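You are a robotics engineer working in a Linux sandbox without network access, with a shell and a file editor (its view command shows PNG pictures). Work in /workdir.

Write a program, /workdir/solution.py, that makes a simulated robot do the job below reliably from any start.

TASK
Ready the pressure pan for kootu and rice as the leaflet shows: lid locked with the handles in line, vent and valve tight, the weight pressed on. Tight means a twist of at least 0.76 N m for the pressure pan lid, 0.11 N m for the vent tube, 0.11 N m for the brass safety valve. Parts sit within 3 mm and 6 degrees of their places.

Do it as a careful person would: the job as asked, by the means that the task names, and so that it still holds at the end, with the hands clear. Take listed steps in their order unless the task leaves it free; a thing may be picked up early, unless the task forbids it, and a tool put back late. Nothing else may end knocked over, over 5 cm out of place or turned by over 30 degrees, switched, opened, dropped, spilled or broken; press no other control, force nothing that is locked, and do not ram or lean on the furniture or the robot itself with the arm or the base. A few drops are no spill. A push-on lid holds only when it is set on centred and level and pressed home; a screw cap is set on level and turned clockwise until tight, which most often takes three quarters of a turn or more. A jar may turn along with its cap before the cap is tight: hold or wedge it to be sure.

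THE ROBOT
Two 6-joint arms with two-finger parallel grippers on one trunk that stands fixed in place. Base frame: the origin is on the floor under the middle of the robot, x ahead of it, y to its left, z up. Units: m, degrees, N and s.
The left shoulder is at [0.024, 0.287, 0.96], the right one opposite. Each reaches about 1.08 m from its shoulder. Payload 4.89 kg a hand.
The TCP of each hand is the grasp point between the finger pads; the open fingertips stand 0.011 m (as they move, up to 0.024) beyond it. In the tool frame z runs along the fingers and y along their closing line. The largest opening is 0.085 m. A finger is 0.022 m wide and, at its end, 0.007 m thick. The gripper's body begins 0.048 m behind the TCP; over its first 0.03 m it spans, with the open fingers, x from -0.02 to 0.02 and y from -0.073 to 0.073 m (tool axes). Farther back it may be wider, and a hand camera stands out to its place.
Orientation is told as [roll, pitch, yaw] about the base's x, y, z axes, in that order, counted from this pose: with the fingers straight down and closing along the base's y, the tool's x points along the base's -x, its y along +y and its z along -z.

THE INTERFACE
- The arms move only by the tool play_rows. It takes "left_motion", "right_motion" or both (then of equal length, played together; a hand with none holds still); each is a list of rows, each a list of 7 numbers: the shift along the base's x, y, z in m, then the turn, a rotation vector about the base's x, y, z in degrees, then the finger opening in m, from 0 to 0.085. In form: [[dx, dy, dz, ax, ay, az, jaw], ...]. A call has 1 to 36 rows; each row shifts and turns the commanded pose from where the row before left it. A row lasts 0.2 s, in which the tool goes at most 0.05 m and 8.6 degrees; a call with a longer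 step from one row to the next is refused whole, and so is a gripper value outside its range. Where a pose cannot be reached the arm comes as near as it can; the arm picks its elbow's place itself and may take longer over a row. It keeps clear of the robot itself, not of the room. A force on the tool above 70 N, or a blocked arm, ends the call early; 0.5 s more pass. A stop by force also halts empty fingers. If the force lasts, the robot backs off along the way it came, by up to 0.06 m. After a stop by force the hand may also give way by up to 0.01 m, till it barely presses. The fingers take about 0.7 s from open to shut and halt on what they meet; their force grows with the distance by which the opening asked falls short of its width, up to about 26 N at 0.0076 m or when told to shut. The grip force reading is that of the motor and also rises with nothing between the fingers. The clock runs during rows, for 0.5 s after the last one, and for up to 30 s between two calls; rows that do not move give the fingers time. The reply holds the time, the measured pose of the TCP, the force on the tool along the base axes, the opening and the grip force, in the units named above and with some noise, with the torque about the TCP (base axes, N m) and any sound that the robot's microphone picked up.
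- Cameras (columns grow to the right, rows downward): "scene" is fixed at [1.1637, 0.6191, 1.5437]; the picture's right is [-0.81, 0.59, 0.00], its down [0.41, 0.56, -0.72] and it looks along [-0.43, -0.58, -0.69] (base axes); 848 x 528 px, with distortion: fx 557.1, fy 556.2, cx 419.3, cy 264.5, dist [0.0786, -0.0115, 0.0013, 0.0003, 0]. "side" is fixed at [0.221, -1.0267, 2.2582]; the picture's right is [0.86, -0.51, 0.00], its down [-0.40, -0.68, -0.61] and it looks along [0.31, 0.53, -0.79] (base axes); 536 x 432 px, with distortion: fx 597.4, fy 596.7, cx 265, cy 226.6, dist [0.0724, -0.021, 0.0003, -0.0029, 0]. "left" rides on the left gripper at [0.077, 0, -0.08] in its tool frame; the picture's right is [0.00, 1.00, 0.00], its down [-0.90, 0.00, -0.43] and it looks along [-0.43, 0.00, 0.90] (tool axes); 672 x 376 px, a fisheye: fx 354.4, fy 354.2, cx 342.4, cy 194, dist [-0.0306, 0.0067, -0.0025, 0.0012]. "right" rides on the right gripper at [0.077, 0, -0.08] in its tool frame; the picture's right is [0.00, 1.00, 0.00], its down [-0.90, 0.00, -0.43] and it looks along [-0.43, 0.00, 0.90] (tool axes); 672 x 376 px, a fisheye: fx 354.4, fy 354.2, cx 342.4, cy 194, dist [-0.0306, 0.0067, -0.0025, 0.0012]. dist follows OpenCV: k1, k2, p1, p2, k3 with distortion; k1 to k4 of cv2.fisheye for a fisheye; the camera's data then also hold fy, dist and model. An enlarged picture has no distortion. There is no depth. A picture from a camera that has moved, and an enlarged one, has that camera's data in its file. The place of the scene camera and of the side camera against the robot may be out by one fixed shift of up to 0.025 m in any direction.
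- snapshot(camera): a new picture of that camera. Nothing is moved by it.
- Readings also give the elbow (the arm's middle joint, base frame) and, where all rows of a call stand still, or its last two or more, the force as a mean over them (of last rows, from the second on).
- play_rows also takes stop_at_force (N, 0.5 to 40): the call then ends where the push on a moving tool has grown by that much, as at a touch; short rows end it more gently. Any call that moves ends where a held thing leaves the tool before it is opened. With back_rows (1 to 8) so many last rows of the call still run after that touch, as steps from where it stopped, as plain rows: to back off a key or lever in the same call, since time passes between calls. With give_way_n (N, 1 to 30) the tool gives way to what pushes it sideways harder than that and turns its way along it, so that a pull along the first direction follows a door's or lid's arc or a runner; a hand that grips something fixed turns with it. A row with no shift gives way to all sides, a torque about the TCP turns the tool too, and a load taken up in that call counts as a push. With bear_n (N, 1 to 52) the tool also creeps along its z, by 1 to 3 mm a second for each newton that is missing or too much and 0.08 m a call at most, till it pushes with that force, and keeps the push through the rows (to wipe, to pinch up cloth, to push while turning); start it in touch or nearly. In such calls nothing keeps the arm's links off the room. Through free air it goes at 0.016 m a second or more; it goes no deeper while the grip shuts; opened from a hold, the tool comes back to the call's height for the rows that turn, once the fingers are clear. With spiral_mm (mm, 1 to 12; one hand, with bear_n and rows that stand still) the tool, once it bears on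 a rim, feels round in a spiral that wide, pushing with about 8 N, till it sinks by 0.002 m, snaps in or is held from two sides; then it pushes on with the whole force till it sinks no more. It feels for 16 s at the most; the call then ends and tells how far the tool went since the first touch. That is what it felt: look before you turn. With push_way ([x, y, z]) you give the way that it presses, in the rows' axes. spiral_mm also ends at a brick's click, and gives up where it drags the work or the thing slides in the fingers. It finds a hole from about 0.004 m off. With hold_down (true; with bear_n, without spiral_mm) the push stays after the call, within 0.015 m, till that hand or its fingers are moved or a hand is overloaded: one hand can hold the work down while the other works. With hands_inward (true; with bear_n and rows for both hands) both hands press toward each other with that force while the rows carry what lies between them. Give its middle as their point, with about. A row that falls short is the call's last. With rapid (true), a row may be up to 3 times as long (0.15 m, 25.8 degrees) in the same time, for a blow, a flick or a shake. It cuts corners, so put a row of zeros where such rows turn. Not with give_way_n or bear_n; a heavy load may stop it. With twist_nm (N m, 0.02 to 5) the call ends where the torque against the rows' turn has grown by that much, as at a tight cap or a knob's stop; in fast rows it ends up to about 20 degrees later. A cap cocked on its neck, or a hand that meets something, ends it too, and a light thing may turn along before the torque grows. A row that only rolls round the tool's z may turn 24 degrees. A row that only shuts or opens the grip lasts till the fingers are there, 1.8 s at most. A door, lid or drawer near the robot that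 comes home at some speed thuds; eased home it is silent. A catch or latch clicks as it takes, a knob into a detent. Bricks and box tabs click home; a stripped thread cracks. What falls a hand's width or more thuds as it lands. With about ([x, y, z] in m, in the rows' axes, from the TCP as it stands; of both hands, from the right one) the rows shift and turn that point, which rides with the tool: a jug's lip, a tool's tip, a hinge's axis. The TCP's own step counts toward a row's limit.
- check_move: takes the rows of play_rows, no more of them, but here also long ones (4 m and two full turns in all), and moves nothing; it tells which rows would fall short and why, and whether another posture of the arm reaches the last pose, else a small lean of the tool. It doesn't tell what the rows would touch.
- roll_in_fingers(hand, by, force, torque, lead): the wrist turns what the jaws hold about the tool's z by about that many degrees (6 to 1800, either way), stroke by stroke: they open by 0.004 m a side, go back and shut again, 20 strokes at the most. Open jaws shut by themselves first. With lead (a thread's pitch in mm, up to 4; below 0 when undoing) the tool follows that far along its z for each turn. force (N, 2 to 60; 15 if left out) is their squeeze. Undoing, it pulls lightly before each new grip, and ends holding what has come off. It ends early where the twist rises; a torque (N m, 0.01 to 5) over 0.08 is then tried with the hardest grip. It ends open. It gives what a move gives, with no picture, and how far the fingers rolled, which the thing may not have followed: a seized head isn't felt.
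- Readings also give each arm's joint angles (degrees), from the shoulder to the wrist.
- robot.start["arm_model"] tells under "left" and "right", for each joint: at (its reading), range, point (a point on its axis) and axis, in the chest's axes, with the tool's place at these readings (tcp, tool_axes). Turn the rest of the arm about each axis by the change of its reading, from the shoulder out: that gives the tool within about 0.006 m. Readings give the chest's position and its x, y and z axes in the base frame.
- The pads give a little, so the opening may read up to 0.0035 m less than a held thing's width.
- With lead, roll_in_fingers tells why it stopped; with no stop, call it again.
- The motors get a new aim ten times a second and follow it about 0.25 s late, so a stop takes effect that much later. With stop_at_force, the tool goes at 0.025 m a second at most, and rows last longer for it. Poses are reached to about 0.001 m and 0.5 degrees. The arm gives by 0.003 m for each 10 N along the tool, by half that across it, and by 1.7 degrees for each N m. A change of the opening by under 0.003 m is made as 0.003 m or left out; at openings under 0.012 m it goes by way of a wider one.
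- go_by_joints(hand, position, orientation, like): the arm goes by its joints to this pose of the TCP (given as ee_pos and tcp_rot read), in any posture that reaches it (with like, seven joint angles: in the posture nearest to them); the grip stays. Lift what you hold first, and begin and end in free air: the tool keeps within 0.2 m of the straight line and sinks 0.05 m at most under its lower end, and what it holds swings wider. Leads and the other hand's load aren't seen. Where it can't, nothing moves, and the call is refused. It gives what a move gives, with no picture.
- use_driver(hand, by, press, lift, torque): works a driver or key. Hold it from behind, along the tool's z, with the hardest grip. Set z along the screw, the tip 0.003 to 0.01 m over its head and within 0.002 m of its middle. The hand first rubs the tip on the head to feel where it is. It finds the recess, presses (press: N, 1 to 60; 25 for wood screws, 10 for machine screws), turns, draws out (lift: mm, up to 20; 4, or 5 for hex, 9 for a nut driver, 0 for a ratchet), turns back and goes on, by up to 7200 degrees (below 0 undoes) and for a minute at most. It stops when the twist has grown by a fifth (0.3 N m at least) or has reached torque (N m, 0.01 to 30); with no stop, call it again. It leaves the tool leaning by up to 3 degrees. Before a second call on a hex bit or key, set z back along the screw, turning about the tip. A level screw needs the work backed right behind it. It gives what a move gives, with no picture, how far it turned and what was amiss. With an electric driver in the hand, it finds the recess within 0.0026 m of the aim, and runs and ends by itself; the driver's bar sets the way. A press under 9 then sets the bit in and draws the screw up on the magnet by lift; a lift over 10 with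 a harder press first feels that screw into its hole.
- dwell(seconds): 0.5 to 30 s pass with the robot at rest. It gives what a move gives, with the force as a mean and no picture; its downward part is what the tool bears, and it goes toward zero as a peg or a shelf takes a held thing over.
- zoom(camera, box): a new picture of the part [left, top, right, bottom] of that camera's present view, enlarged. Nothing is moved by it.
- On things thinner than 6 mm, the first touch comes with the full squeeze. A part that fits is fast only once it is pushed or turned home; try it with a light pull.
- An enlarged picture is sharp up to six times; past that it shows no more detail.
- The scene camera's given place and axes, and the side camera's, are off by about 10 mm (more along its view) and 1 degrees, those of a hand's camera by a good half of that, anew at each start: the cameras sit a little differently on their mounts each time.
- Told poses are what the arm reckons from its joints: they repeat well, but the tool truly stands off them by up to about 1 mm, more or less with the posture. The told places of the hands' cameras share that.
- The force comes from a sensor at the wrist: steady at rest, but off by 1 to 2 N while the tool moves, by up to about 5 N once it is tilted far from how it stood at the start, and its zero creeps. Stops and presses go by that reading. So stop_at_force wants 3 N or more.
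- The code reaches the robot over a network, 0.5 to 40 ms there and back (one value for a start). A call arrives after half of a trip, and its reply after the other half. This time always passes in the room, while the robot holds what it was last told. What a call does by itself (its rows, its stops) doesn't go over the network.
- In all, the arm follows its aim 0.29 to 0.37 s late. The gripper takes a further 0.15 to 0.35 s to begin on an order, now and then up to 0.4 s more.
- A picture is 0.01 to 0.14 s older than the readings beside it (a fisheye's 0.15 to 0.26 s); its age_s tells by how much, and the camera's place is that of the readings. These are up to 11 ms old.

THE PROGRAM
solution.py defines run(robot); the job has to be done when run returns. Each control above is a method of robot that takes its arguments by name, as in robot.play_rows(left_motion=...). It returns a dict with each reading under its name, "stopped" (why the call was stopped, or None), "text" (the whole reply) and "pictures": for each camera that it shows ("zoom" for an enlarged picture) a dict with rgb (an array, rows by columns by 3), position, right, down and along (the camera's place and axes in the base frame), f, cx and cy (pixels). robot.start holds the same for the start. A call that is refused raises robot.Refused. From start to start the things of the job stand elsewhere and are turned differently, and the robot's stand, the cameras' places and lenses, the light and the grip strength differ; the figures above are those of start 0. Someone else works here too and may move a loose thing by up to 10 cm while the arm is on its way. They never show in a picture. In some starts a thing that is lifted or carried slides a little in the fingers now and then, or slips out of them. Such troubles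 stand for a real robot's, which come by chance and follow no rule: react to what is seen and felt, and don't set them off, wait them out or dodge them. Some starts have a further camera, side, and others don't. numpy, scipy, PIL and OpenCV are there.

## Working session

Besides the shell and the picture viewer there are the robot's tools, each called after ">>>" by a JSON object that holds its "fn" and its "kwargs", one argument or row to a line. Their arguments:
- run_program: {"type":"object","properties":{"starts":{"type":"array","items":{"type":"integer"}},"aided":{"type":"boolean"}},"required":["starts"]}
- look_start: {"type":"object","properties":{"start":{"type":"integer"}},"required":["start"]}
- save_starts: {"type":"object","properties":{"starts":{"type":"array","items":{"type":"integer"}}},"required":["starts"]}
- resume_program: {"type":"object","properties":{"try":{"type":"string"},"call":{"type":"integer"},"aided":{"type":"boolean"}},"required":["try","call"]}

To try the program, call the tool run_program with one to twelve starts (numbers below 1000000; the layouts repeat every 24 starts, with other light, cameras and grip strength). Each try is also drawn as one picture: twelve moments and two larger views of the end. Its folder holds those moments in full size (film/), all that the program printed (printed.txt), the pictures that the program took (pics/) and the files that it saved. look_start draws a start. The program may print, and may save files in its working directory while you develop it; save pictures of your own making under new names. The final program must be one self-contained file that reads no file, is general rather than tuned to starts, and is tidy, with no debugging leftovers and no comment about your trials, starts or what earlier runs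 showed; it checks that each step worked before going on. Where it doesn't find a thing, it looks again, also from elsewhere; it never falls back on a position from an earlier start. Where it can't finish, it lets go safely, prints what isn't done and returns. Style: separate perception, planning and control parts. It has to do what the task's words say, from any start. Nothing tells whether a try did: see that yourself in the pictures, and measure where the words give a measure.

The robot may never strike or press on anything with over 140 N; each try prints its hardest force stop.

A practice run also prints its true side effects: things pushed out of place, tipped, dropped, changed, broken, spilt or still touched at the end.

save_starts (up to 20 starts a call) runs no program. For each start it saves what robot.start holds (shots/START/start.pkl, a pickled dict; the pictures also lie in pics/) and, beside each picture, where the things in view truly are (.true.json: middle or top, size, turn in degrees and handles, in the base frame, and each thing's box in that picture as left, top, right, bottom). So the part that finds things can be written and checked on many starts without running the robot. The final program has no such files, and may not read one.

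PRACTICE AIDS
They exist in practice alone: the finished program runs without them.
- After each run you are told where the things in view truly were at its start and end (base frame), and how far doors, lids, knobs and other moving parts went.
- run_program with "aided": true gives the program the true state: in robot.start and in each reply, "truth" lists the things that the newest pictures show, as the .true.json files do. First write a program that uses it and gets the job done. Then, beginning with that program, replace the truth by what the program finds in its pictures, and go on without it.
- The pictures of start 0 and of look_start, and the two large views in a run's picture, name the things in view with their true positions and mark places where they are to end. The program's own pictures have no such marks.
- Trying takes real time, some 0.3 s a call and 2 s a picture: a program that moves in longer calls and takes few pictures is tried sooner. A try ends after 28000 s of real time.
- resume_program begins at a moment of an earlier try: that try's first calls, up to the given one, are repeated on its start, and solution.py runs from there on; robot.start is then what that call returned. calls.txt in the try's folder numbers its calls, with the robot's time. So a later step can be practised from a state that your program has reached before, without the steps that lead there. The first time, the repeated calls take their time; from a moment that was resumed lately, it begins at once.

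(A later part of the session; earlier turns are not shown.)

```bash
cd /workdir && cat src/2_shapes.py && cat src/3_perception.py
```

```text
# ======================================================================================
# The shapes of the things: each in its own frame, z up from its foot, x along its handle
# ======================================================================================

TABLE_Z = 0.740
TRAY_Z = 0.744


class Ring:
    """A level circular edge; `side` keeps only the half near (1) or far from (-1) the eye."""

    def __init__(self, radius, z, x=0.0, y=0.0, side=0, count=None):
        self.radius, self.middle, self.side = radius, vec(x, y, z), side
        self.round = x == 0 and y == 0 and side == 0
        count = count or int(np.clip(radius * 4000, 16, 120))
        angles = (np.arange(count) + 0.5) * 2 * np.pi / count
        self.outward = np.c_[np.cos(angles), np.sin(angles), np.zeros(count)]

    def samples(self, eye):
        outward = self.outward[self.side * (self.outward @ (eye - self.middle) - self.radius) >= 0]
        return self.middle + self.radius * outward, np.cross(UP, outward)


class Flanks:
    """The two outlines of an upright cylinder."""

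    round = False

    def __init__(self, radius, low, high, x=0.0):
        self.radius, self.x = radius, x
        self.heights = np.linspace(low, high, max(4, int((high - low) / 0.0015)))

    def samples(self, eye):
        bearing = np.arctan2(eye[1], eye[0] - self.x)
        spread = np.arccos(min(1.0, self.radius / np.hypot(eye[0] - self.x, eye[1])))
        points = np.array([[self.x + self.radius * np.cos(a), self.radius * np.sin(a), z]
                           for a in (bearing - spread, bearing + spread) for z in self.heights])
        return points, np.tile(UP, (len(points), 1))


class Line:
    """Straight edges through a row of corners."""

    round = False

    def __init__(self, corners, spacing=0.004):
        corners = np.array(corners, float)
        points, tangents = [], []
        for a, b in zip(corners[:-1], corners[1:]):
            count = max(2, int(norm(b - a) / spacing))
            points += [a + (b - a) * (k + 1) / (count + 1) for k in range(count)]
            tangents += [unit(b - a)] * count
        self.fixed = np.array(points), np.array(tangents)

    def samples(self, eye):
        return self.fixed


def polar(radius, angle, z):
    return turn_z(angle) @ vec(radius, 0, z)


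def circlet(radius, z, count=8):
    return np.array([polar(radius, 360 * k / count, z) for k in range(count)])


def mirrored(corners):
    return [Line(corners), Line(np.array(corners) * [1, -1, 1])]


class Shape:
    """What a thing looks like.

    edges: its sharp edges; colours: (colour, points) that hold however it is turned about z;
    marks: the same for points that turn with it; period: the turn after which it looks alike.
    """

    def __init__(self, name, radius, height, edges, colours=(), marks=(), period=0,
                 rest_z=TRAY_Z, pivot_z=None):
        self.name, self.radius, self.height, self.edges = name, radius, height, edges
        self.colours = [(colour, np.array(points, float)) for colour, points in colours]
        self.marks = [(colour, np.array(points, float)) for colour, points in marks]
        self.period, self.rest_z = period, rest_z
        self.pivot = vec(0, 0, height / 2 if pivot_z is None else pivot_z)

    def samples(self, eye, round_only=False):
        found = [edge.samples(eye) for edge in self.edges if edge.round or not round_only]
        return np.concatenate([f[0] for f in found]), np.concatenate([f[1] for f in found])


def pan_shape():
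    z, edges = 0.112, [Ring(0.084, 0.112)]
    for lug in range(0, 360, 60):
        edges += [Line([polar(0.0965, lug + a, z) for a in np.linspace(-15.4, 8.6, 7)]),
                  Line([polar(0.0895, lug + a, z) for a in np.linspace(12, 41, 7)]),
                  Line([polar(0.0965, lug + 8.6, z), polar(0.0895, lug + 11.4, z)], 0.0012),
                  Line([polar(0.0965, lug - 15.4, z), polar(0.0895, lug - 18.4, z)], 0.0012)]
    handle = [(x, y, 0.106) for x in np.linspace(0.115, 0.215, 6) for y in (-0.009, 0.009)]
    return Shape("pressure pan", 0.097, z, edges, [("plain", circlet(0.087, z, 12))],
                 [("black", handle)], period=360, rest_z=TABLE_Z, pivot_z=z)


def trivet_shape():
    z, edges = 0.006, [Ring(0.0788, 0.006), Ring(0.0635, 0.006, count=40)]
    for radius, count in ((0.016, 6), (0.033, 12), (0.050, 18)):
        edges += [Ring(0.0036, z, x, y, count=8) for x, y, _ in circlet(radius, z, count)]
    grips = [(x, y, 0.095) for x in (-0.072, 0.072) for y in (-0.006, 0, 0.006)]
    return Shape("trivet", 0.079, 0.100, edges, [("plain", circlet(0.073, z, 12))],
                 [("black", grips)], period=180, pivot_z=z)


def inner_pan_shape(name, colour):
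    food = np.vstack([circlet(0.003, 0.031, 3), circlet(0.022, 0.031, 5), circlet(0.045, 0.031)])
    return Shape(name, 0.066, 0.044, [Ring(0.066, 0.0437), Ring(0.0642, 0.044)],
                 [(colour, food)], pivot_z=0.044)


def stud_edges(boss, stud, top, x=0.0, z=0.0):
    return [Ring(boss, z, x), Flanks(stud, z + 0.003, z + top - 0.002, x),
            Ring(stud - 0.0009, z + top, x)]


VENT_SEAT = vec(0, 0, 0.038)
VALVE_SEAT = vec(-0.050, 0, 0.037)


def lid_shape():
    edges = [Ring(0.101, 0.011)]
    edges += stud_edges(0.012, 0.004, 0.012, VENT_SEAT[0], VENT_SEAT[2])
    edges += stud_edges(0.0135, 0.005, 0.012, VALVE_SEAT[0], VALVE_SEAT[2])
    edges += mirrored([(0.082, 0.024, 0.028), (0.101, 0.024, 0.028), (0.124, 0.018, 0.027),
                       (0.162, 0.0145, 0.025), (0.205, 0.0155, 0.023)])
    handle = [(x, y, 0.028) for x in np.linspace(0.09, 0.21, 6) for y in (-0.009, 0.009)]
    return Shape("lid", 0.101, 0.050, edges, [("plain", circlet(0.088, 0.015, 12))],
                 [("black", handle)], period=360)


def washer_edges(outer, inner):
    return [Ring(outer, 0.0005, side=1), Ring(outer, 0.0015, side=-1), Ring(inner, 0.0017)]


def washer_shape(name, colour, outer, inner):
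    return Shape(name, outer, 0.002, washer_edges(outer, inner),
                 [(colour, circlet((outer + inner) / 2, 0.002)),
                  ("not " + colour, np.vstack([circlet(outer + 0.004, 0.002), circlet(0, 0.002)]))],
                 rest_z=0.753)


def vent_shape():
    edges = [Ring(0.003, 0.042), Ring(0.0015, 0.042), Flanks(0.00475, 0.015, 0.038),
             Line([polar(0.0097, a, 0.013) for a in range(0, 361, 60)], 0.0012)]
    top = np.vstack([circlet(0.0068, 0.013), circlet(0.002, 0.042, 3)])
    return Shape("vent tube", 0.0098, 0.042, edges,
                 [("steel", top), ("not steel", circlet(0.017, 0.013))], period=60)


PAN = pan_shape()
TRIVET = trivet_shape()
RICE = inner_pan_shape("rice pan", "steel")
CABBAGE = inner_pan_shape("cabbage pan", "green")
COVER = Shape("cover", 0.067, 0.023,
              [Ring(0.067, 0.0065), Ring(0.0086, 0.0222, side=-1), Ring(0.0086, 0.0128, side=1)],
              [("black", circlet(0.004, 0.023, 5)), ("plain", circlet(0.058, 0.007, 12)),
               ("not black", circlet(0.016, 0.012))], pivot_z=0.007)
LID = lid_shape()
RED_WASHER = washer_shape("red washer", "red", 0.011, 0.0046)
BLACK_WASHER = washer_shape("black washer", "black", 0.013, 0.0056)
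VENT = vent_shape()
VALVE = Shape("safety valve", 0.0125, 0.016,
              [Ring(0.003, 0.016, count=32), Ring(0.0122, 0.0125), Ring(0.0122, 0.003, side=1)],
              [("brass", circlet(0.0075, 0.015)), ("not brass", circlet(0.019, 0.012))])
WEIGHT = Shape("weight", 0.0115, 0.046,
               [Ring(0.0112, 0.0449, side=-1), Ring(0.0113, 0.0315, side=1),
                Flanks(0.0115, 0.032, 0.044), Flanks(0.0115, 0.002, 0.024),
                Ring(0.0114, 0.0005, side=1)],
               [("black", np.vstack([circlet(0.007, 0.046), circlet(0, 0.046)])),
                ("not black", circlet(0.019, 0.040))])
VENT_STUD = Shape("vent stud", 0.012, 0.012, stud_edges(0.012, 0.004, 0.012))
VALVE_STUD = Shape("valve stud", 0.0135, 0.012, stud_edges(0.0135, 0.005, 0.012))


# ======================================================================================
# Perception: shapes are found by their colours and edges, then fitted to the edges
# ======================================================================================

def ramp(value, low, high):
    return np.clip((value - low) / (high - low), 0.0, 1.0)


def told_pose(picture):
    axes = np.column_stack([picture["right"], picture["down"], picture["along"]])
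    return Pose(picture["position"], Rotation.from_matrix(axes).as_matrix())


def to_pixels(picture, points):
    """Where points given in a hand camera's own axes lie in its picture."""
    flat = points[..., :2] / np.maximum(points[..., 2:], 1e-4)
    if picture.get("model") == "fisheye":
        radius = norm(flat)[..., None] + 1e-9
        angle = np.arctan(radius)
        flat = flat * angle * np.polyval([*picture["dist"][::-1], 1.0], angle ** 2) / radius
    return flat * [picture["f"], picture.get("fy", picture["f"])] + [picture["cx"], picture["cy"]]


def meets_box(origin, rays, low, high):
    """Which of the stretches from origin to origin + ray pass through a box."""
    rays = np.where(np.abs(rays) < 1e-9, 1e-9, rays)
    a, b = (low - origin) / rays, (high - origin) / rays
    enter, leave = np.minimum(a, b).max(-1), np.maximum(a, b).min(-1)
    return (enter < leave) & (enter < 1) & (leave > 0)


class View:
    """A picture from a hand camera, with the camera's corrected pose and what blocks its sight."""

    DIRECTIONS = 8

    def __init__(self, picture, correction, tool, opening):
        self.picture, self.tool, self.opening = picture, tool, opening
        self.camera = told_pose(picture) @ correction
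        self.size = vec(*picture["rgb"].shape[1::-1])
        self.blocked = np.zeros(picture["rgb"].shape[:2], np.uint8)

    def project(self, points):
        return to_pixels(self.picture, (points - self.camera.p) @ self.camera.R)

    def pixel_size(self, point):
        return norm(point - self.camera.p) / self.picture["f"]

    def block(self, shape, pose):
        """Leave out of later fits the part of the picture that a thing covers."""
        rims = np.vstack([circlet(shape.radius + 0.0007, z, 24) for z in (0, shape.height)])
        pixels = np.clip(self.project(pose @ rims), -5000, 5000).astype(np.int32)
        cv2.fillConvexPoly(self.blocked, cv2.convexHull(pixels), 1)

    def inside(self, pixels):
        return ((pixels > 3) & (pixels < self.size - 4)).all(-1)

    def nearest(self, image, pixels):
        index = np.clip(np.rint(pixels), 0, self.size - 1).astype(int)
        return image[index[..., 1], index[..., 0]]

    def shows(self, points):
        """Which points lie in the picture and are hidden neither by the hand nor by its load."""
        pixels = self.project(points)
        seen = self.inside(pixels) & (self.nearest(self.blocked, pixels) == 0)
        eye = self.tool.inverse() @ self.camera.p
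        rays = (points - self.camera.p) @ self.tool.R
        tip, half = fingertip(self.opening), self.opening / 2
        for side in (vec(1, 1, 1), vec(1, -1, 1)):
            for low, high in (((-0.0118, half - 0.0005, -0.05), (0.0118, half + 0.014, tip + 0.001)),
                              ((-0.02, half, -0.05), (0.02, half + 0.032, tip - 0.037)),
                              ((-0.02, 0, -0.1), (0.02, 0.075, tip - 0.052))):
                seen &= ~meets_box(eye, rays, side * low, side * high)
        return seen

    @cached_property
    def colours(self):
        """For each colour, how surely each pixel has it."""
        rgb = cv2.GaussianBlur(self.picture["rgb"].astype(np.float32), (0, 0), 1.0)
        r, g, b = np.moveaxis(rgb, -1, 0)
        redness, yellowness = (r - g) / (r + g + 12), (g - b) / (g + b + 12)
        plain = ramp(redness, -0.17, -0.07)
        grey = plain * ramp(redness, 0.17, 0.10) * ramp(yellowness, 0.22, 0.13)
        black = grey * ramp(rgb.max(-1), 115, 75)
        return {"plain": plain, "teal": (1 - plain) * ramp(yellowness, 0.3, 0.15), "black": black,
                "steel": grey * ramp(rgb.max(-1), 55, 90), "red": ramp(redness, 0.17, 0.30),
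                "brass": ramp(yellowness, 0.12, 0.28) * ramp(redness, -0.02, 0.03)
                * ramp(redness, 0.28, 0.2),
                "green": ramp(yellowness, 0.1, 0.2) * ramp(redness, 0.06, 0.02),
                "wood": ramp(redness, 0.04, 0.07) * ramp(yellowness, 0.10, 0.15)}

    def colour_match(self, patches, places, rotation):
        """How well a shape's coloured points match the picture at each of many places."""
        match = np.ones(len(places))
        for colour, points in patches:
            pixels = self.project(places[:, None] + points @ rotation.T)
            value = self.nearest(self.colours[colour.split()[-1]], pixels)
            value = 1 - value if colour.startswith("not") else value
            known = self.inside(pixels)
            if len(places) < 200:
                known = self.shows(places[:, None] + points @ rotation.T)
            match *= ((value * known).sum(1) + 0.3) / (known.sum(1) + 0.6)
        return match

    @cached_property
    def gradients(self):
        """The colour gradient's tensor at each pixel, and the strength of a faint true edge."""
        rgb = cv2.GaussianBlur(self.picture["rgb"].astype(np.float32), (0, 0), 0.9)
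        gx, gy = (cv2.Scharr(rgb, cv2.CV_32F, *order) / 32 for order in ((1, 0), (0, 1)))
        tensor = np.dstack([(gx * gx).sum(-1), (gx * gy).sum(-1), (gy * gy).sum(-1)])
        grain = np.sqrt(np.percentile(tensor[::4, ::4, 0] + tensor[::4, ::4, 2], 30))
        return tensor, 2.0 + 1.5 * grain

    def across(self, tensor, nx, ny):
        """The strength of an edge with that normal, in faint edges."""
        xx, xy, yy = tensor[..., 0], tensor[..., 1], tensor[..., 2]
        normal = xx * nx * nx + 2 * xy * nx * ny + yy * ny * ny
        return np.sqrt(np.maximum(normal - 3 * (xx + yy - normal), 0)) / self.gradients[1]

    @cached_property
    def edge_maps(self):
        angles = np.arange(self.DIRECTIONS, dtype=np.float32) * np.pi / self.DIRECTIONS
        strengths = [self.across(self.gradients[0], np.cos(a), np.sin(a)) for a in angles]
        return np.dstack([s / (s + 2) for s in strengths]).astype(np.float32)

    def normals(self, points, tangents):
        along = unit(self.project(points + 1e-4 * tangents) - self.project(points))
        return along[..., ::-1] * [1, -1]

    def edge_match(self, maps, points, tangents):
        """The mean edge strength under each row of points."""
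        pixels, normals = self.project(points), self.normals(points, tangents)
        angle = np.arctan2(normals[..., 1], normals[..., 0])
        direction = np.rint(angle * self.DIRECTIONS / np.pi).astype(int) % self.DIRECTIONS
        index = np.clip(np.rint(pixels), 0, self.size - 1).astype(int)
        return (maps[index[..., 1], index[..., 0], direction] * self.inside(pixels)).mean(-1)

    def soft_edge_maps(self, blur):
        return cv2.GaussianBlur(self.edge_maps, (0, 0), max(0.6, blur))

    def outline(self, shape, pose):
        """The shape's edge points that this picture shows, and their tangents."""
        points, tangents = shape.samples(pose.inverse() @ self.camera.p)
        points, tangents = pose @ points, tangents @ pose.R.T
        seen = self.shows(points)
        return points[seen], tangents[seen], seen.mean()

    def edge_offsets(self, points, tangents, reach):
        """For each point: its normal, the way to the edge near it (pixels), that edge's strength."""
        normals = self.normals(points, tangents)
        steps = span(2.5 * reach + 1, 0.5)
        probe = (self.project(points)[:, None] + steps[:, None] * normals[:, None]).astype(np.float32)
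        tensor = cv2.remap(self.gradients[0], probe[..., 0], probe[..., 1], cv2.INTER_LINEAR)
        strength = self.across(tensor, normals[:, :1], normals[:, 1:])
        before, here, after = strength[:, :-4], strength[:, 2:-2], strength[:, 4:]
        peak = (here >= strength[:, 1:-3]) & (here >= strength[:, 3:-1])
        merit = peak * here / (here + 3) * np.exp(-0.5 * (steps[2:-2] / reach) ** 2)
        best = np.arange(len(points)), merit.argmax(1)
        bend = np.minimum(before[best] - 2 * here[best] + after[best], -1e-3)
        fine = np.clip(0.5 * (before[best] - after[best]) / bend, -0.6, 0.6)
        return normals, steps[2:-2][best[1]] + fine, here[best] * peak[best]


class Fit:
    """A shape's pose as fitted, with the share of its edges and colours that the pictures bear out."""

    def __init__(self, shape, pose, views):
        self.pose, hits, shown = pose, [np.zeros(1)], []
        for view in views:
            points, tangents, share = view.outline(shape, pose)
            shown.append(share)
            if len(points):
                slack = 0.9 + 0.00012 / view.pixel_size(pose.p)
                _, offsets, strength = view.edge_offsets(points, tangents, slack)
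                hits.append((np.abs(offsets) < slack) * ramp(strength, 0.5, 1.3))
        self.edges = np.concatenate(hits).mean() * ramp(max(shown), 0.1, 0.3)
        self.colours = max(view.colour_match(shape.colours + shape.marks, pose.p[None], pose.R)[0]
                           for view in views)
        self.merit = self.edges * np.sqrt(self.colours)
        self.good = self.edges > 0.45 and self.colours > 0.3


RESTING = (0.01, 0.0004, 0.1)     # how far a fit may stray from its guess: sideways, in height, in tilt
LOOSE = (0.01, 0.006, 6.0)


def refine(views, shape, pose, freedom=RESTING, first_reach=3.0):
    """Move a shape from a near guess onto the edges in the views."""
    sideways, height, tilt = freedom
    spread = vec(sideways, sideways, height, tilt, tilt, 10.0 if shape.period else 0.01)
    guess, pivot, state = pose, pose @ shape.pivot, np.zeros(6)
    for reach in np.geomspace(first_reach, 1.0, 7):
        stiffness, pull = np.diag(spread ** -2), -state / spread ** 2
        for view in views:
            points, tangents, _ = view.outline(shape, pose)
            if len(points) < 8:
                continue
            normals, offsets, strength = view.edge_offsets(points, tangents, reach)
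            pixels = view.project(points)
            slope = np.stack([((view.project(points + 1e-5 * axis) - pixels) * normals).sum(1) / 1e-5
                              for axis in np.eye(3)], 1)
            jacobian = np.hstack([slope, np.radians(np.cross(points - pivot - state[:3], slope))])
            noise = 0.3 + 0.00005 / view.pixel_size(pivot)
            weight = strength ** 2 / (strength ** 2 + 1) / (1 + (offsets / (0.7 * reach)) ** 2) ** 2
            weight *= min(1.0, 30 / len(points)) / noise ** 2
            stiffness += jacobian.T @ (jacobian * weight[:, None])
            pull += jacobian.T @ (weight * offsets)
        state = state + np.linalg.solve(stiffness, pull)
        pose = guess.turned(turn(state[3:]), pivot).shifted(state[:3])
    return Fit(shape, pose, views)


def best_apart(places, scores, distance, count):
    """The indices of the best scores whose places lie apart."""
    scores, chosen = scores.copy(), []
    while len(chosen) < count and scores.max() > 0:
        chosen.append(scores.argmax())
        scores[norm(places - places[chosen[-1]]) < distance] = 0
    return chosen


def locate(view, shape, guess, within=0.008, yaw_within=0.0, freedom=RESTING, heights=(0.0,)):
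    """Find a shape near a guessed pose."""
    pixel = view.pixel_size(guess @ shape.pivot)
    step = max(1.5 * pixel, within / 12)
    maps = view.soft_edge_maps(0.45 * step / pixel)
    shifts = grid(span(within, step), span(within, step), heights)
    yaw_step = min(8.0, np.degrees(1.5 * step / shape.radius))
    tried, scores = [], []
    for yaw in span(min(yaw_within, shape.period / 2), yaw_step):
        pose = guess @ level_pose([0, 0, 0], yaw)
        points, tangents, _ = view.outline(shape, pose)
        if len(points) < 8:
            continue
        every = len(points) // 110 + 1
        edges = view.edge_match(maps, points[::every] + shifts[:, None], tangents[::every])
        colours = view.colour_match(shape.colours + shape.marks, pose.p + shifts, pose.R)
        tried.append(np.c_[shifts, np.full(len(shifts), yaw)])
        scores.append(edges * (0.15 + colours))
    fits = [Fit(shape, guess, [view])]
    if tried:
        tried = np.vstack(tried)
        scale = [1, 1, 1, step / yaw_step]
        for k in best_apart(tried * scale, np.concatenate(scores), 2.5 * step, 3):
            pose = (guess @ level_pose([0, 0, 0], tried[k, 3])).shifted(tried[k, :3])
            fits.append(refine([view], shape, pose, freedom, max(2.5, step / pixel)))
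    return max(fits[1:] or fits, key=lambda fit: fit.merit)


def candidates(view, shape, z, count=3):
    """The likeliest level poses of a shape that rests at height z anywhere in a wide view."""
    step = 0.004 if shape.radius > 0.03 else 0.0025
    ahead = view.camera.R[:, 2]
    middle = view.camera.p + ahead * (z - view.camera.p[2]) / min(ahead[2], -0.3)
    places = grid(middle[0] + span(0.27, step), middle[1] + span(0.36, step), [z])
    places = places[view.shows(places + shape.pivot)]
    if not len(places):
        return []
    colours = view.colour_match(shape.colours, places, np.eye(3))
    likely = np.argsort(-colours)[:9000 if shape.radius > 0.03 else 600]
    places, scores = places[likely], colours[likely]
    if shape.radius > 0.03:
        points, tangents = shape.samples(UP, round_only=True)
        maps = view.soft_edge_maps(0.45 * step / view.pixel_size(middle))
        scores = scores * view.edge_match(maps, places[:, None] + points[::3], tangents[::3])
    fits = [locate(view, shape, Pose(places[k]), step, 180, (0.01, 0.004, 0.1))
            for k in best_apart(places, scores, min(0.03, 1.5 * shape.radius), count)]
    return sorted(fits, key=lambda fit: -fit.merit)


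def calibrate(sightings, shape):
    """The camera's true pose against its told one, from views of one resting thing.

    Gives the correction, the thing's pose and the misfit of the worst view (m).
    """
    matches = []
    for view, fit in sightings:
        points, tangents, _ = view.outline(shape, fit.pose)
        normals, offsets, strength = view.edge_offsets(points, tangents, 1.2)
        sure = (strength > 1) & (np.abs(offsets) < 2)
        pixels = view.project(points) + normals * offsets[:, None]
        matches.append((view, told_pose(view.picture), fit.pose.inverse() @ points[sure],
                        pixels[sure], normals[sure] * view.pixel_size(fit.pose.p)))
    first = sightings[0][1].pose

    def unpack(x):
        return (Pose(x[:3], turn(x[3:6])),
                level_pose(first.at_height(shape.rest_z).p + x[6:9], first.yaw + x[9]))

    def misfits(x):
        correction, pose = unpack(x)
        return [((to_pixels(view.picture, (told @ correction).inverse() @ (pose @ points)) - pixels)
                 * normals).sum(1) for view, told, points, pixels, normals in matches]

    spread = vec(*[0.006] * 3, *[0.7] * 3, 0.02, 0.02, 0.0005, 3 if shape.period else 0.01)
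    solved = least_squares(lambda x: np.concatenate(
        [m / (1e-4 * np.sqrt(len(m) / 6)) for m in misfits(x * spread)] + [x]), np.zeros(10))
    worst = max(np.sqrt(np.mean(m ** 2)) for m in misfits(solved.x * spread))
    return (*unpack(solved.x * spread), worst)


def table_map(view, places):
    """For places at the table's height: whether the view shows them, shows wood, shows a tray."""
    pixels, seen = view.project(places), view.shows(places)
    return (seen, seen & (view.nearest(view.colours["wood"], pixels) > 0.5),
            seen & (view.nearest(view.colours["teal"], pixels) > 0.5))
```

```bash
cd /workdir && cat dev/base.py && cat dev/vw.py && cat dev/t1.py && cat last.sh mont.py
```

```text
import numpy as np, cv2, pickle, time
from scipy.spatial.transform import Rotation as Rot
from scipy.optimize import least_squares
np.set_printoptions(precision=4,suppress=True,linewidth=200)
DOWN=np.diag([-1.,1,-1])
def rv(v): return Rot.from_rotvec(v,degrees=True).as_matrix()
def rx(a): return rv([a,0,0])
def ry(a): return rv([0,a,0])
def rz(a): return rv([0,0,a])
def vec(*a): return np.array(a,float)
CAM_P=vec(0.0777,0.0016,-0.0796)
CAM_R=np.array([[0,1,0],[-0.9026,0,-0.4304],[-0.4304,0,0.9026]]).T
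class Arm:
    def __init__(s,robot,name):
        s.robot=robot; s.name=name; s.take(robot.start); s.jaw=min(0.085,s.width)
    def take(s,r):
        n=s.name; s.r=r
        s.p=np.array(r[n+'_ee_pos']); s.R=Rot.from_euler('xyz',r[n+'_tcp_rot'],degrees=True).as_matrix()@DOWN
        s.width=r[n+'_grip_width']; s.F=np.array(r.get(n+'_mean force',r[n+'_force'])); s.T=np.array(r[n+'_wrist_torque']); s.q=r[n+'_joint angles']
        return r
    def say(s,tag=''):
        n=s.name; r=s.r
        ex={k[:60]:str(v)[:(40 if 'as was asked' in str(v) else 250)] for k,v in r.items() if not k.startswith(('stopped in','left_','right_','chest','text','clock','truth','pictures','arm_model','left joints','right joints')) and v is not None}
        print(f"[{r['clock']}] {n[0]} {tag} p{s.p} r{r[n+'_tcp_rot']} w{s.width} g{r[n+'_finger_force']} F{s.F} T{s.T} {ex if ex else ''}")
    def play(s,rows,**k):
        return s.take(s.robot.play_rows(**{s.name+'_motion':[[float(x) for x in r] for r in rows]},**k))
    def rel(s,d=(0,0,0),a=(0,0,0),jaw=None,step=0.045,turn=8,rest=0,**k):
        if jaw is not None: s.jaw=jaw
        d=np.array(d,float); a=np.array(a,float)
        n=int(max(1,np.ceil(np.linalg.norm(d)/step),np.ceil(np.linalg.norm(a)/turn)))
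        rows=[[*(d/n),*(a/n),s.jaw]]*n+[[0,0,0,0,0,0,s.jaw]]*rest
        for i in range(0,len(rows),36):
            r=s.play(rows[i:i+36],**k)
            if r['stopped']: break
        return r
    def to(s,p,R=None,**k):
        a=(0,0,0) if R is None else Rot.from_matrix(R@s.R.T).as_rotvec(degrees=True)
        return s.rel(np.array(p)-s.p,a,**k)
    def grip(s,jaw,n=3):
        s.jaw=jaw; return s.play([[0,0,0,0,0,0,jaw]]*n)
    def dwell(s,t=0.5): return s.take(s.robot.dwell(seconds=t))
    def look_pose(s,target,dist,elev,az,up=8):
        # camera looks at target; elev 90 = straight down; az = yaw
        R=rz(az)@ry(elev-64.5-up)@DOWN
        d=rz(az)@vec(np.cos(np.radians(elev)),0,-np.sin(np.radians(elev)))
        return np.array(target)-d*dist-R@CAM_P,R
def truth(r): return {t['name']:t for t in r['truth']}
def proj(c,P):
    d=np.atleast_2d(P)-c['position']; z=d@c['along']; x=d@c['right']/z; y=d@c['down']/z
    k=c.get('dist'); r2=x*x+y*y
    if k is None: s=1
    elif c['model']=='fisheye':
        r=np.sqrt(r2)+1e-12; t=np.arctan(r); s=t*(1+k[0]*t**2+k[1]*t**4+k[2]*t**6+k[3]*t**8)/r
    else: s=1+k[0]*r2+k[1]*r2*r2
    return np.c_[c['cx']+c['f']*x*s, c['cy']+c.get('fy',c['f'])*y*s]
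CAMS={}
def zoom_at(robot,cam,P,half,arm=None):
    if cam not in CAMS:
        CAMS[cam]=robot.start['pictures'].get(cam) or robot.snapshot(camera=cam)['pictures'][cam]
    c=dict(CAMS[cam])
    if arm:
        Rc=arm.R@CAM_R; c.update(position=arm.p+arm.R@CAM_P,right=Rc[:,0],down=Rc[:,1],along=Rc[:,2])
    H,W=c['rgb'].shape[:2]
    u,v=proj(c,P)[0]; h=half*c['f']/np.linalg.norm(np.array(P)-c['position'])
    b=[int(max(0,u-h)),int(max(0,v-h)),int(min(W,u+h)),int(min(H,v+h))]
    try: return robot.zoom(camera=cam,box=b)
    except robot.Refused as e: print('refused',e)
def pan_centre(T):
    p=T['pressure pan']; return vec(*p['centre'][:2],0.74)-rz(p['yaw'])@vec(0.069,0,0)
def lid_centre(T):
    p=T['pressure pan lid']; return vec(*p['centre'][:2],p['foot_top_z'][0])-rz(p['yaw'])@vec(0.0645,0,0)
def tsay(r,*names):
    T=truth(r)
    for n in names:
        if n in T: t=T[n]; print('    ',n,*[v for k,v in t.items() if k not in('name','size','box')])
def pan_centre(T):
    p=T['pressure pan']; return vec(*p['centre'][:2],0.74)-rz(p['yaw'])@vec(0.0678,0,0)
def xy(T,n,z): return vec(*T[n]['centre'][:2],z)
def tip(w): return 0.0238-(0.0572-np.sqrt(0.0575**2-(w/2-0.0057)**2))
import numpy as np, cv2, pickle
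from scipy.spatial.transform import Rotation as Rot
from scipy.optimize import least_squares
from scipy.ndimage import map_coordinates
np.set_printoptions(precision=4,suppress=True,linewidth=200)
def vec(*a): return np.array(a,float)
def rz(a): return Rot.from_rotvec([0,0,a],degrees=True).as_matrix()
class V:
    def __init__(s,c,d=np.zeros(6)):
        s.c=c; s.rgb=c['rgb']; R=np.c_[c['right'],c['down'],c['along']]; R=Rot.from_matrix(R).as_matrix()
        s.p=c['position']+R@d[:3]; s.R=R@Rot.from_rotvec(d[3:6]).as_matrix(); s.f=c['f']*(1+(d[6] if len(d)>6 else 0)); s.o=vec(c['cx'],c['cy'])
    def proj(s,P):
        q=(np.asarray(P)-s.p)@s.R; return q[...,:2]/q[...,2:]*s.f+s.o
    def ray(s,uv):
        q=(np.asarray(uv)-s.o)/s.f; return np.concatenate([q,np.ones_like(q[...,:1])],-1)@s.R.T
    def hit(s,uv,z):
        r=s.ray(uv); return s.p+r*((z-s.p[2])/r[...,2:])
    def ortho(s,o,ex,ey,xr,yr,res,grid=0.01):
        xs=np.arange(xr[0],xr[1],res); ys=np.arange(yr[1],yr[0],-res)
        P=np.array(o)+xs[None,:,None]*np.array(ex)+ys[:,None,None]*np.array(ey)
        uv=s.proj(P).astype(np.float32); im=cv2.remap(s.rgb,uv[...,0],uv[...,1],cv2.INTER_CUBIC)[:,:,::-1].copy()
        if grid:
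            im=(255*(im/255.)**0.7).astype(np.uint8); ov=im.copy()
            for g in np.arange(np.ceil(xr[0]/grid),xr[1]/grid):
                u=int(round((g*grid-xr[0])/res)); cv2.line(ov,(u,0),(u,9999),(0,0,255),1)
            for g in np.arange(np.ceil(yr[0]/grid),yr[1]/grid):
                u=int(round((yr[1]-g*grid)/res)); cv2.line(ov,(0,u),(9999,u),(0,0,255),1)
            im=cv2.addWeighted(im,0.75,ov,0.25,0)
            for g in np.arange(np.ceil(xr[0]/grid),xr[1]/grid):
                u=int(round((g*grid-xr[0])/res)); cv2.putText(im,'%d'%round(g*grid*1000),(u-10,10),0,0.36,(255,0,255),1)
            for g in np.arange(np.ceil(yr[0]/grid),yr[1]/grid):
                u=int(round((yr[1]-g*grid)/res)); cv2.putText(im,'%d'%round(g*grid*1000),(0,u+4),0,0.36,(255,0,255),1)
        return im
import pickle,json,glob,sys,time
exec(''.join(open(f).read() for f in sorted(glob.glob('/workdir/src/[123]_*.py'))))
np.set_printoptions(precision=1,suppress=True,linewidth=200)
N={'pressure pan':PAN,'lifting trivet':TRIVET,'rice pan':RICE,'cabbage pan':CABBAGE,'flat pan cover':COVER,'pressure pan lid':LID,'red washer':RED_WASHER,'black washer':BLACK_WASHER,'vent tube':VENT,'brass safety valve':VALVE,'small whistle weight':WEIGHT}
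for s,h in ((5,'right'),(20,'right'),(30,'right'),(9,'left'),(30,'left'),(20,'left'),(5,'left')):
    d=pickle.load(open(f'/workdir/shots/{s}/start.pkl','rb'))
    T={t['name']:t for t in json.load(open(f'/workdir/shots/{s}/pics/000_{h}.true.json'))['things']}
    tool=Pose(d[h+'_ee_pos'],Rotation.from_euler('xyz',d[h+'_tcp_rot'],degrees=True).as_matrix()@FINGERS_DOWN)
    v=View(d['pictures'][h],Pose([0,0,0]),tool,0.085)
    for n,sh in list(N.items())[(1 if h=='right' else 5):(5 if h=='right' else 11)]:
        if n not in T: continue
        t=T[n]; p=vec(*t['centre'][:2],t['foot_top_z'][0])-turn_z(t['yaw'])@vec({PAN:.0678,LID:.0645}.get(sh,0),0,0)
        t0=time.time(); c=candidates(v,sh,sh.rest_z)
        print(s,sh.name,'%.1fs'%(time.time()-t0),' | '.join('%.0fmm e%.2f c%.2f'%(norm((f.pose.p-p)[:2])*1000,f.edges,f.colours) for f in c), 'yaw %.0f'%wrap(c[0].pose.yaw-t['yaw'],sh.period) if sh.period else '')
#!/bin/bash
# usage: last.sh [cols] [width]  : prints newest run's log and makes tmp/a.png of its pictures
d=$(ls -d runs/* | sort | tail -1); echo $d; [ -n "$3" ] && head -$3 $d/printed.txt | cut -c1-330
f=$(ls $d/pics/*.png | grep -v '/000_'); [ -n "$f" ] && python3 mont.py tmp/a.png ${1:-4} ${2:-450} $f
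import sys, cv2, numpy as np
def mont(files, cols, w, out, labels=None):
    ims=[]
    for i,f in enumerate(files):
        im=cv2.imread(f) if isinstance(f,str) else f
        im=cv2.resize(im,(w,int(im.shape[0]*w/im.shape[1])),interpolation=cv2.INTER_AREA if im.shape[1]>w else cv2.INTER_CUBIC)
        if labels: cv2.putText(im,str(labels[i]),(4,16),0,0.55,(0,0,255),2)
        ims.append(im)
    h=max(i.shape[0] for i in ims)
    rows=(len(ims)+cols-1)//cols
    M=np.zeros((rows*h,cols*w,3),np.uint8)
    for i,im in enumerate(ims):
        M[(i//cols)*h:(i//cols)*h+im.shape[0],(i%cols)*w:(i%cols+1)*w]=im
    cv2.imwrite(out,M)
if __name__=='__main__':
    mont(sys.argv[4:],int(sys.argv[2]),int(sys.argv[3]),sys.argv[1],[f.split('/')[-1] for f in sys.argv[4:]])
```

View /workdir/start0/pics/000_scene.png

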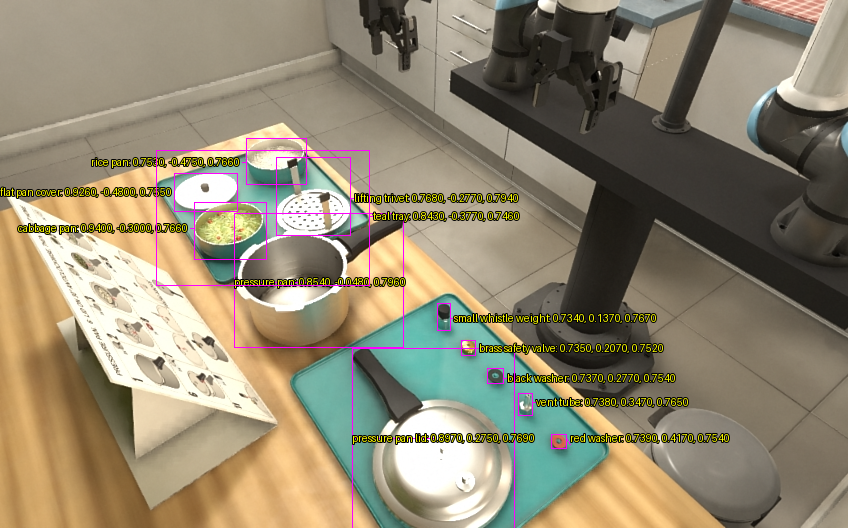

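```bash
cd /workdir && for i in 2 3 4 5 6; do echo "#### x$i"; cat dev/x$i.py; done
```

```text
#### x2
def run(robot):
    T=truth(robot.start); L=Arm(robot,'left'); R=Arm(robot,'right')
    P=pan_centre(T); tv=xy(T,'lifting trivet',0.744)
    L.to([0.45,0.45,1.1],DOWN)
    # finger length
    R.to([0.735,-0.32,0.9],DOWN); R.grip(0.0); R.to([0.735,-0.32,0.785],DOWN); R.rel([0,0,-0.03],step=0.002,stop_at_force=4); R.say('touch tray closed'); R.dwell(); R.say()
    R.rel([0,0,0.005]); R.say('up 5'); R.rel([0,0,0.15])
    g=tv+vec(0,0.0715,0.1-0.014+0.024)
    R.to(g+vec(0,0,0.05),DOWN,jaw=0.03); R.to(g,DOWN,step=0.02,rest=3); R.say('at strip')
    zoom_at(robot,'right',g-vec(0,0,.02),0.03,R)
    R.grip(0); R.say('gripped'); tsay(R.r,'lifting trivet')
    R.rel([0,0,0.03],step=0.01,rest=3); R.say('lifted'); tsay(R.r,'lifting trivet')
    R.rel([0,0,0.11],step=0.02); 
    Rm=rz(89)@DOWN; h=P+rz(89)@vec(0,0.0715,0); 
    R.to(vec(h[0],h[1],R.p[2]),Rm,step=0.02,turn=6); R.to(vec(h[0],h[1],R.p[2]-0.015),Rm,rest=3); R.say('above'); tsay(R.r,'lifting trivet')
    robot.snapshot(camera='right')
    R.rel([0,0,-0.13],step=0.005,stop_at_force=5); R.say('down'); tsay(R.r,'lifting trivet','pressure pan')
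    zoom_at(robot,'scene',P+vec(0,0,.12),0.13)
    R.rel([0.003,0,0],jaw=0.014,rest=3); R.say('open'); R.rel([0,0,0.1],step=0.02); R.say(); tsay(R.r,'lifting trivet','pressure pan')
    T=truth(R.r); P=xy(T,'lifting trivet',0.74)
    g=xy(T,'rice pan',0.788+0.024-0.012)+vec(0,-0.065,0)
    R.to(g+vec(0,0,0.15),DOWN,jaw=0.025); R.to(g+vec(0,0,0.02),DOWN); R.to(g,DOWN,step=0.01,rest=3); R.say('at rice')
    R.grip(0); R.say('gripped'); tsay(R.r,'rice pan')
    R.rel([0,0,0.04],step=0.01,rest=3); R.say('lifted'); tsay(R.r,'rice pan')
    R.rel([0,0,0.11],step=0.02,rest=3); R.say('lifted'); tsay(R.r,'rice pan')
    robot.snapshot(camera='right')
    off=xy(truth(R.r),'rice pan',R.p[2])-R.p
    R.to(vec(P[0],P[1],R.p[2])-off,DOWN,step=0.02); R.to(vec(P[0],P[1],R.p[2]-0.01)-off,DOWN,rest=3); R.say('above'); tsay(R.r,'rice pan')
    R.rel([0,0,-0.14],step=0.005,stop_at_force=5); R.say('down'); tsay(R.r,'rice pan','lifting trivet','pressure pan')
    R.dwell(); R.say()
    zoom_at(robot,'scene',P+vec(0,0,.12),0.13); robot.snapshot(camera='right'); zoom_at(robot,'side',P+vec(0,0,.12),0.13)
#### x3
def run(robot):
    T=truth(robot.start); L=Arm(robot,'left'); R=Arm(robot,'right')
    P=pan_centre(T); tv=xy(T,'lifting trivet',0.744); LC=lid_centre(T)
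    L.to([0.45,0.45,1.1],DOWN)
    R.to(P+vec(0,-0.07,0.2),DOWN,jaw=0); 
    for g in (0.008,0.010,0.012,0.014,0.016,0.02,0.024,0.028,0.032,0.036,0.042):
        R.to(P+vec(0,-0.084+g,0.14),DOWN); R.to(P+vec(0,-0.084+g,0.138),DOWN); R.rel([0,0,-0.07],step=0.003,stop_at_force=4); print(g,'gap %.4f depth %.4f'%(R.p[1]-P[1]+0.084,0.852-R.p[2]+0.0238))
    R.to(P+vec(0,-0.05,0.2),DOWN); tsay(R.r,'pressure pan')
    Rm=rz(-90)@DOWN; g=tv+vec(0,0.0715-0.007,0.1-0.014+0.0235)
    R.to(g+vec(0,0,0.08),Rm,jaw=0.04); R.to(g,Rm,step=0.02,rest=3)
    R.grip(0); R.say('gripped')
    R.rel([0,0,0.14],step=0.02,rest=3); R.say('lifted'); tsay(R.r,'lifting trivet')
    Rm=rz(-1)@DOWN; h=P+rz(89)@vec(0,0.0645,0); 
    R.to(vec(h[0],h[1],R.p[2]),Rm,step=0.02,turn=6); R.to(vec(h[0],h[1],R.p[2]-0.015),Rm,rest=3); tsay(R.r,'lifting trivet')
    R.rel([0,0,-0.13],step=0.005,stop_at_force=5); R.say('down'); tsay(R.r,'lifting trivet')
    R.grip(0.031); R.rel([0,0,0.1],step=0.02); tsay(R.r,'lifting trivet','pressure pan')
    Rm=rz(-1)@ry(-90)@DOWN; g=P+rz(179)@vec(0.232,0,0.093)
    R.to([0.5,-0.1,1.0],rz(-1)@ry(-45)@DOWN); R.to(g+vec(-0.06,0,0.05),Rm,jaw=0.06); R.say('pre')
    zoom_at(robot,'right',g,0.05,R); zoom_at(robot,'scene',g,0.25); zoom_at(robot,'scene',g+vec(0.05,0,0),0.08)
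    Rm=rz(90)@DOWN; g=LC+vec(0,-0.094,0.017+0.0215)
    L.to(g+vec(0,0,0.1),Rm,jaw=0.07); L.to(g+vec(0,0,0.01),Rm); L.grip(0.053); L.rel([0,0,-0.02],step=0.002,stop_at_force=4); L.say('touch')
    L.rel([0,0,0.0015]); L.grip(0); L.say('grip'); tsay(L.r,'pressure pan lid')
    L.rel([0,0,0.04],step=0.01,rest=3); L.say('lift'); tsay(L.r,'pressure pan lid')
    L.dwell(10); tsay(L.r,'pressure pan lid'); robot.snapshot(camera='left')
#### x4
def run(robot):
    T=truth(robot.start); L=Arm(robot,'left'); R=Arm(robot,'right')
    P=pan_centre(T); LC=lid_centre(T); N='pressure pan lid'
    R.to([0.45,-0.45,1.1],DOWN)
    g=LC+vec(0,0.0255,0.0375+0.0205)
    L.to(g+vec(0,0,0.1),DOWN,jaw=0.075); L.to(g+vec(0,0,0.02),DOWN); L.grip(0.066); L.rel([0,0,-0.03],step=0.002,stop_at_force=4); L.say('touch')
    L.rel([0,0,0.002]); L.grip(0); L.say('grip'); tsay(L.r,N)
    L.rel([0,0,0.14],step=0.02,rest=3); L.say('lift'); tsay(L.r,N); robot.snapshot(camera='left')
    Rm=rz(209+90)@DOWN; h=P-rz(209)@vec(0.0255,0,0)
    L.to(vec(h[0],h[1],L.p[2]),Rm,step=0.02,turn=6); L.to(vec(h[0],h[1],L.p[2]-0.015),Rm,rest=3); tsay(L.r,N); print(lid_centre(truth(L.r)),P)
    L.rel([0,0,-0.04],step=0.002,stop_at_force=8); L.say('down'); tsay(L.r,N); robot.snapshot(camera='left')
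    L.rel([0,0,-0.003],rest=3); L.say('press'); tsay(L.r,N)
    zoom_at(robot,'scene',P+vec(-.05,0,.12),0.13)
    for k,a in enumerate([5,5,5,5,3,3,2,2,2,2,2,2]):
        ab=P-L.p; ab[2]=0
        L.rel([0,0,0],[0,0,-a],turn=2,rest=3,about=list(ab),bear_n=20)
        T=truth(L.r); print(L.r['left_tcp_rot'][2],L.p[2],L.F,'tq %.2f'%(L.T+np.cross(L.p-P,L.F))[2],L.width,T[N]['yaw'],T[N]['foot_top_z'],T['pressure pan']['yaw'],L.r['stopped'],[k for k in L.r if 'ound' in k or 'hear' in k])
    L.say(); tsay(L.r,N)
    L.grip(0.075); L.rel([0,0,0.05]);  tsay(L.r,N,'pressure pan')
    zoom_at(robot,'scene',P+vec(-.05,0,.12),0.13)
#### x5
def run(robot):
    T=truth(robot.start); L=Arm(robot,'left'); R=Arm(robot,'right')
    P=pan_centre(T); N='pressure pan lid'; y=T[N]['yaw']; tsay(L.r,N)
    L.grip(0.075); L.rel([0,0,0.04])
    Rm=rz(-1)@ry(-70)@DOWN; g=P+rz(179)@vec(0.207,0,0.087)-Rm[:,2]*0.023
    R.to([0.45,-0.1,1.0],rz(-1)@ry(-45)@DOWN); R.to(g-Rm[:,2]*0.05,Rm,jaw=0.05); R.to(g,Rm,step=0.01); R.grip(0); R.say('hold')
    Rm=rz(y+180)@DOWN; g=P+rz(y)@vec(0.094,0,0.105+0.038)
    L.to(g+vec(0,0,0.05),Rm); L.to(g,Rm,step=0.01,jaw=0.06); L.dwell(); F0=L.F; L.grip(0); L.say('grip')
    for k,a in enumerate([6,6,3,2,2,1,1,1,1,1,1,1,1,1,1]):
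        ab=P-L.p; ab[2]=0
        L.rel([0,0,0],[0,0,-a],turn=2,rest=3,about=list(ab))
        tq=[]
        for i in range(3): L.dwell(); tq.append((L.T+np.cross(L.p-P,L.F-F0))[2])
        T=truth(L.r); print(L.r['left_tcp_rot'][2],L.F,np.round(tq,2),T[N]['yaw'],T[N]['centre'][1],T['pressure pan']['yaw'],T['pressure pan']['centre'][1],[k for k in L.r if 'ound' in k or 'hear' in k])
        if np.mean(tq)>1.8: break
    zoom_at(robot,'scene',P+vec(-.15,0,.12),0.2); zoom_at(robot,'scene',P+vec(-.2,0,.1),0.05); robot.snapshot(camera='left'); robot.snapshot(camera='right')
    L.grip(0.075); L.rel([0,0,0.05]); R.grip(0.05); R.rel(-R.R[:,2]*0.05); R.to([0.45,-0.35,1.05],DOWN);  tsay(L.r,N,'pressure pan')
#### x6
def run(robot):
    L=Arm(robot,'left'); R=Arm(robot,'right')
    P=vec(0.8196,-0.0037,0.845)
    def pick(N,y,ztip,w,yaw=0):
        g=vec(0.6365,y,ztip+tip(w)); Rm=rz(yaw)@DOWN
        L.to(vec(g[0],g[1],0.98),Rm,jaw=w+0.014); L.to(g+vec(0,0,0.05),Rm); L.to(g,Rm,step=0.01); L.to(g,Rm); L.grip(0); L.rel([0,0,0.2],step=0.02,rest=3); print(N,L.width,L.F); tsay(L.r,N)
    def put(N,Q,z,f=5,yaw=0):
        Rm=rz(yaw)@DOWN; h=vec(Q[0],Q[1],z)
        L.to(h+vec(0,0,0.03),Rm); L.to(h,Rm,step=0.01); L.to(h,Rm); zoom_at(robot,'left',L.p-vec(0,0,0.028),0.026,L)
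        L.rel([0,0,-0.035],step=0.002,stop_at_force=f); print(' down',L.p,L.F); tsay(L.r,N)
    pick('red washer',0.4553,0.7505,0.022); put('red washer',P,0.895+0.028); L.grip(0.034); L.rel([0,0,0.06]); tsay(L.r,'red washer')
    N='vent tube'; pick(N,0.3853,0.746,0.017); put(N,P,0.895+0.031,yaw=120)
    for k in range(7):
        L.rel([0,0,0],[0,0,-40],turn=10,rest=3,bear_n=5); t=truth(L.r)[N]; print(L.r['left_tcp_rot'][2],L.q[6],L.p[2],L.F,L.T[2],L.width,t['yaw'],t['foot_top_z'],L.r['stopped'])
    L.grip(0.028); 
    L.take(robot.roll_in_fingers(hand='left',by=1000,force=30,torque=0.2,lead=1.25)); L.say('roll'); tsay(L.r,N,'pressure pan','pressure pan lid'); L.jaw=0.03
    L.rel([0,0,0.06])
    Q=P+rz(179)@vec(-0.05,0,0)
    pick('black washer',0.3154,0.7505,0.026); put('black washer',Q,0.895+0.028); L.grip(0.038); L.rel([0,0,0.06]); tsay(L.r,'black washer')
    N='brass safety valve'; pick(N,0.2454,0.7465,0.025); put(N,Q,0.895+0.031)
    L.take(robot.roll_in_fingers(hand='left',by=1500,force=30,torque=0.2,lead=1.5)); L.say('roll'); tsay(L.r,N,'pressure pan'); L.jaw=0.036
    L.rel([0,0,0.06])
    N='small whistle weight'; pick(N,0.1754,0.774,0.023); put(N,P,0.925+0.03+0.028)
    for f in (5,10,15,20,30):
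        L.rel(rest=5,bear_n=f); L.say(f); tsay(L.r,N)
    L.grip(0.04); L.rel([0,0,0.05]); zoom_at(robot,'left',P+vec(0.02,0,0.05),0.06,L); L.rel([-0.1,0.1,0.0]);  zoom_at(robot,'scene',P+vec(0.02,0,0.05),0.06)
```

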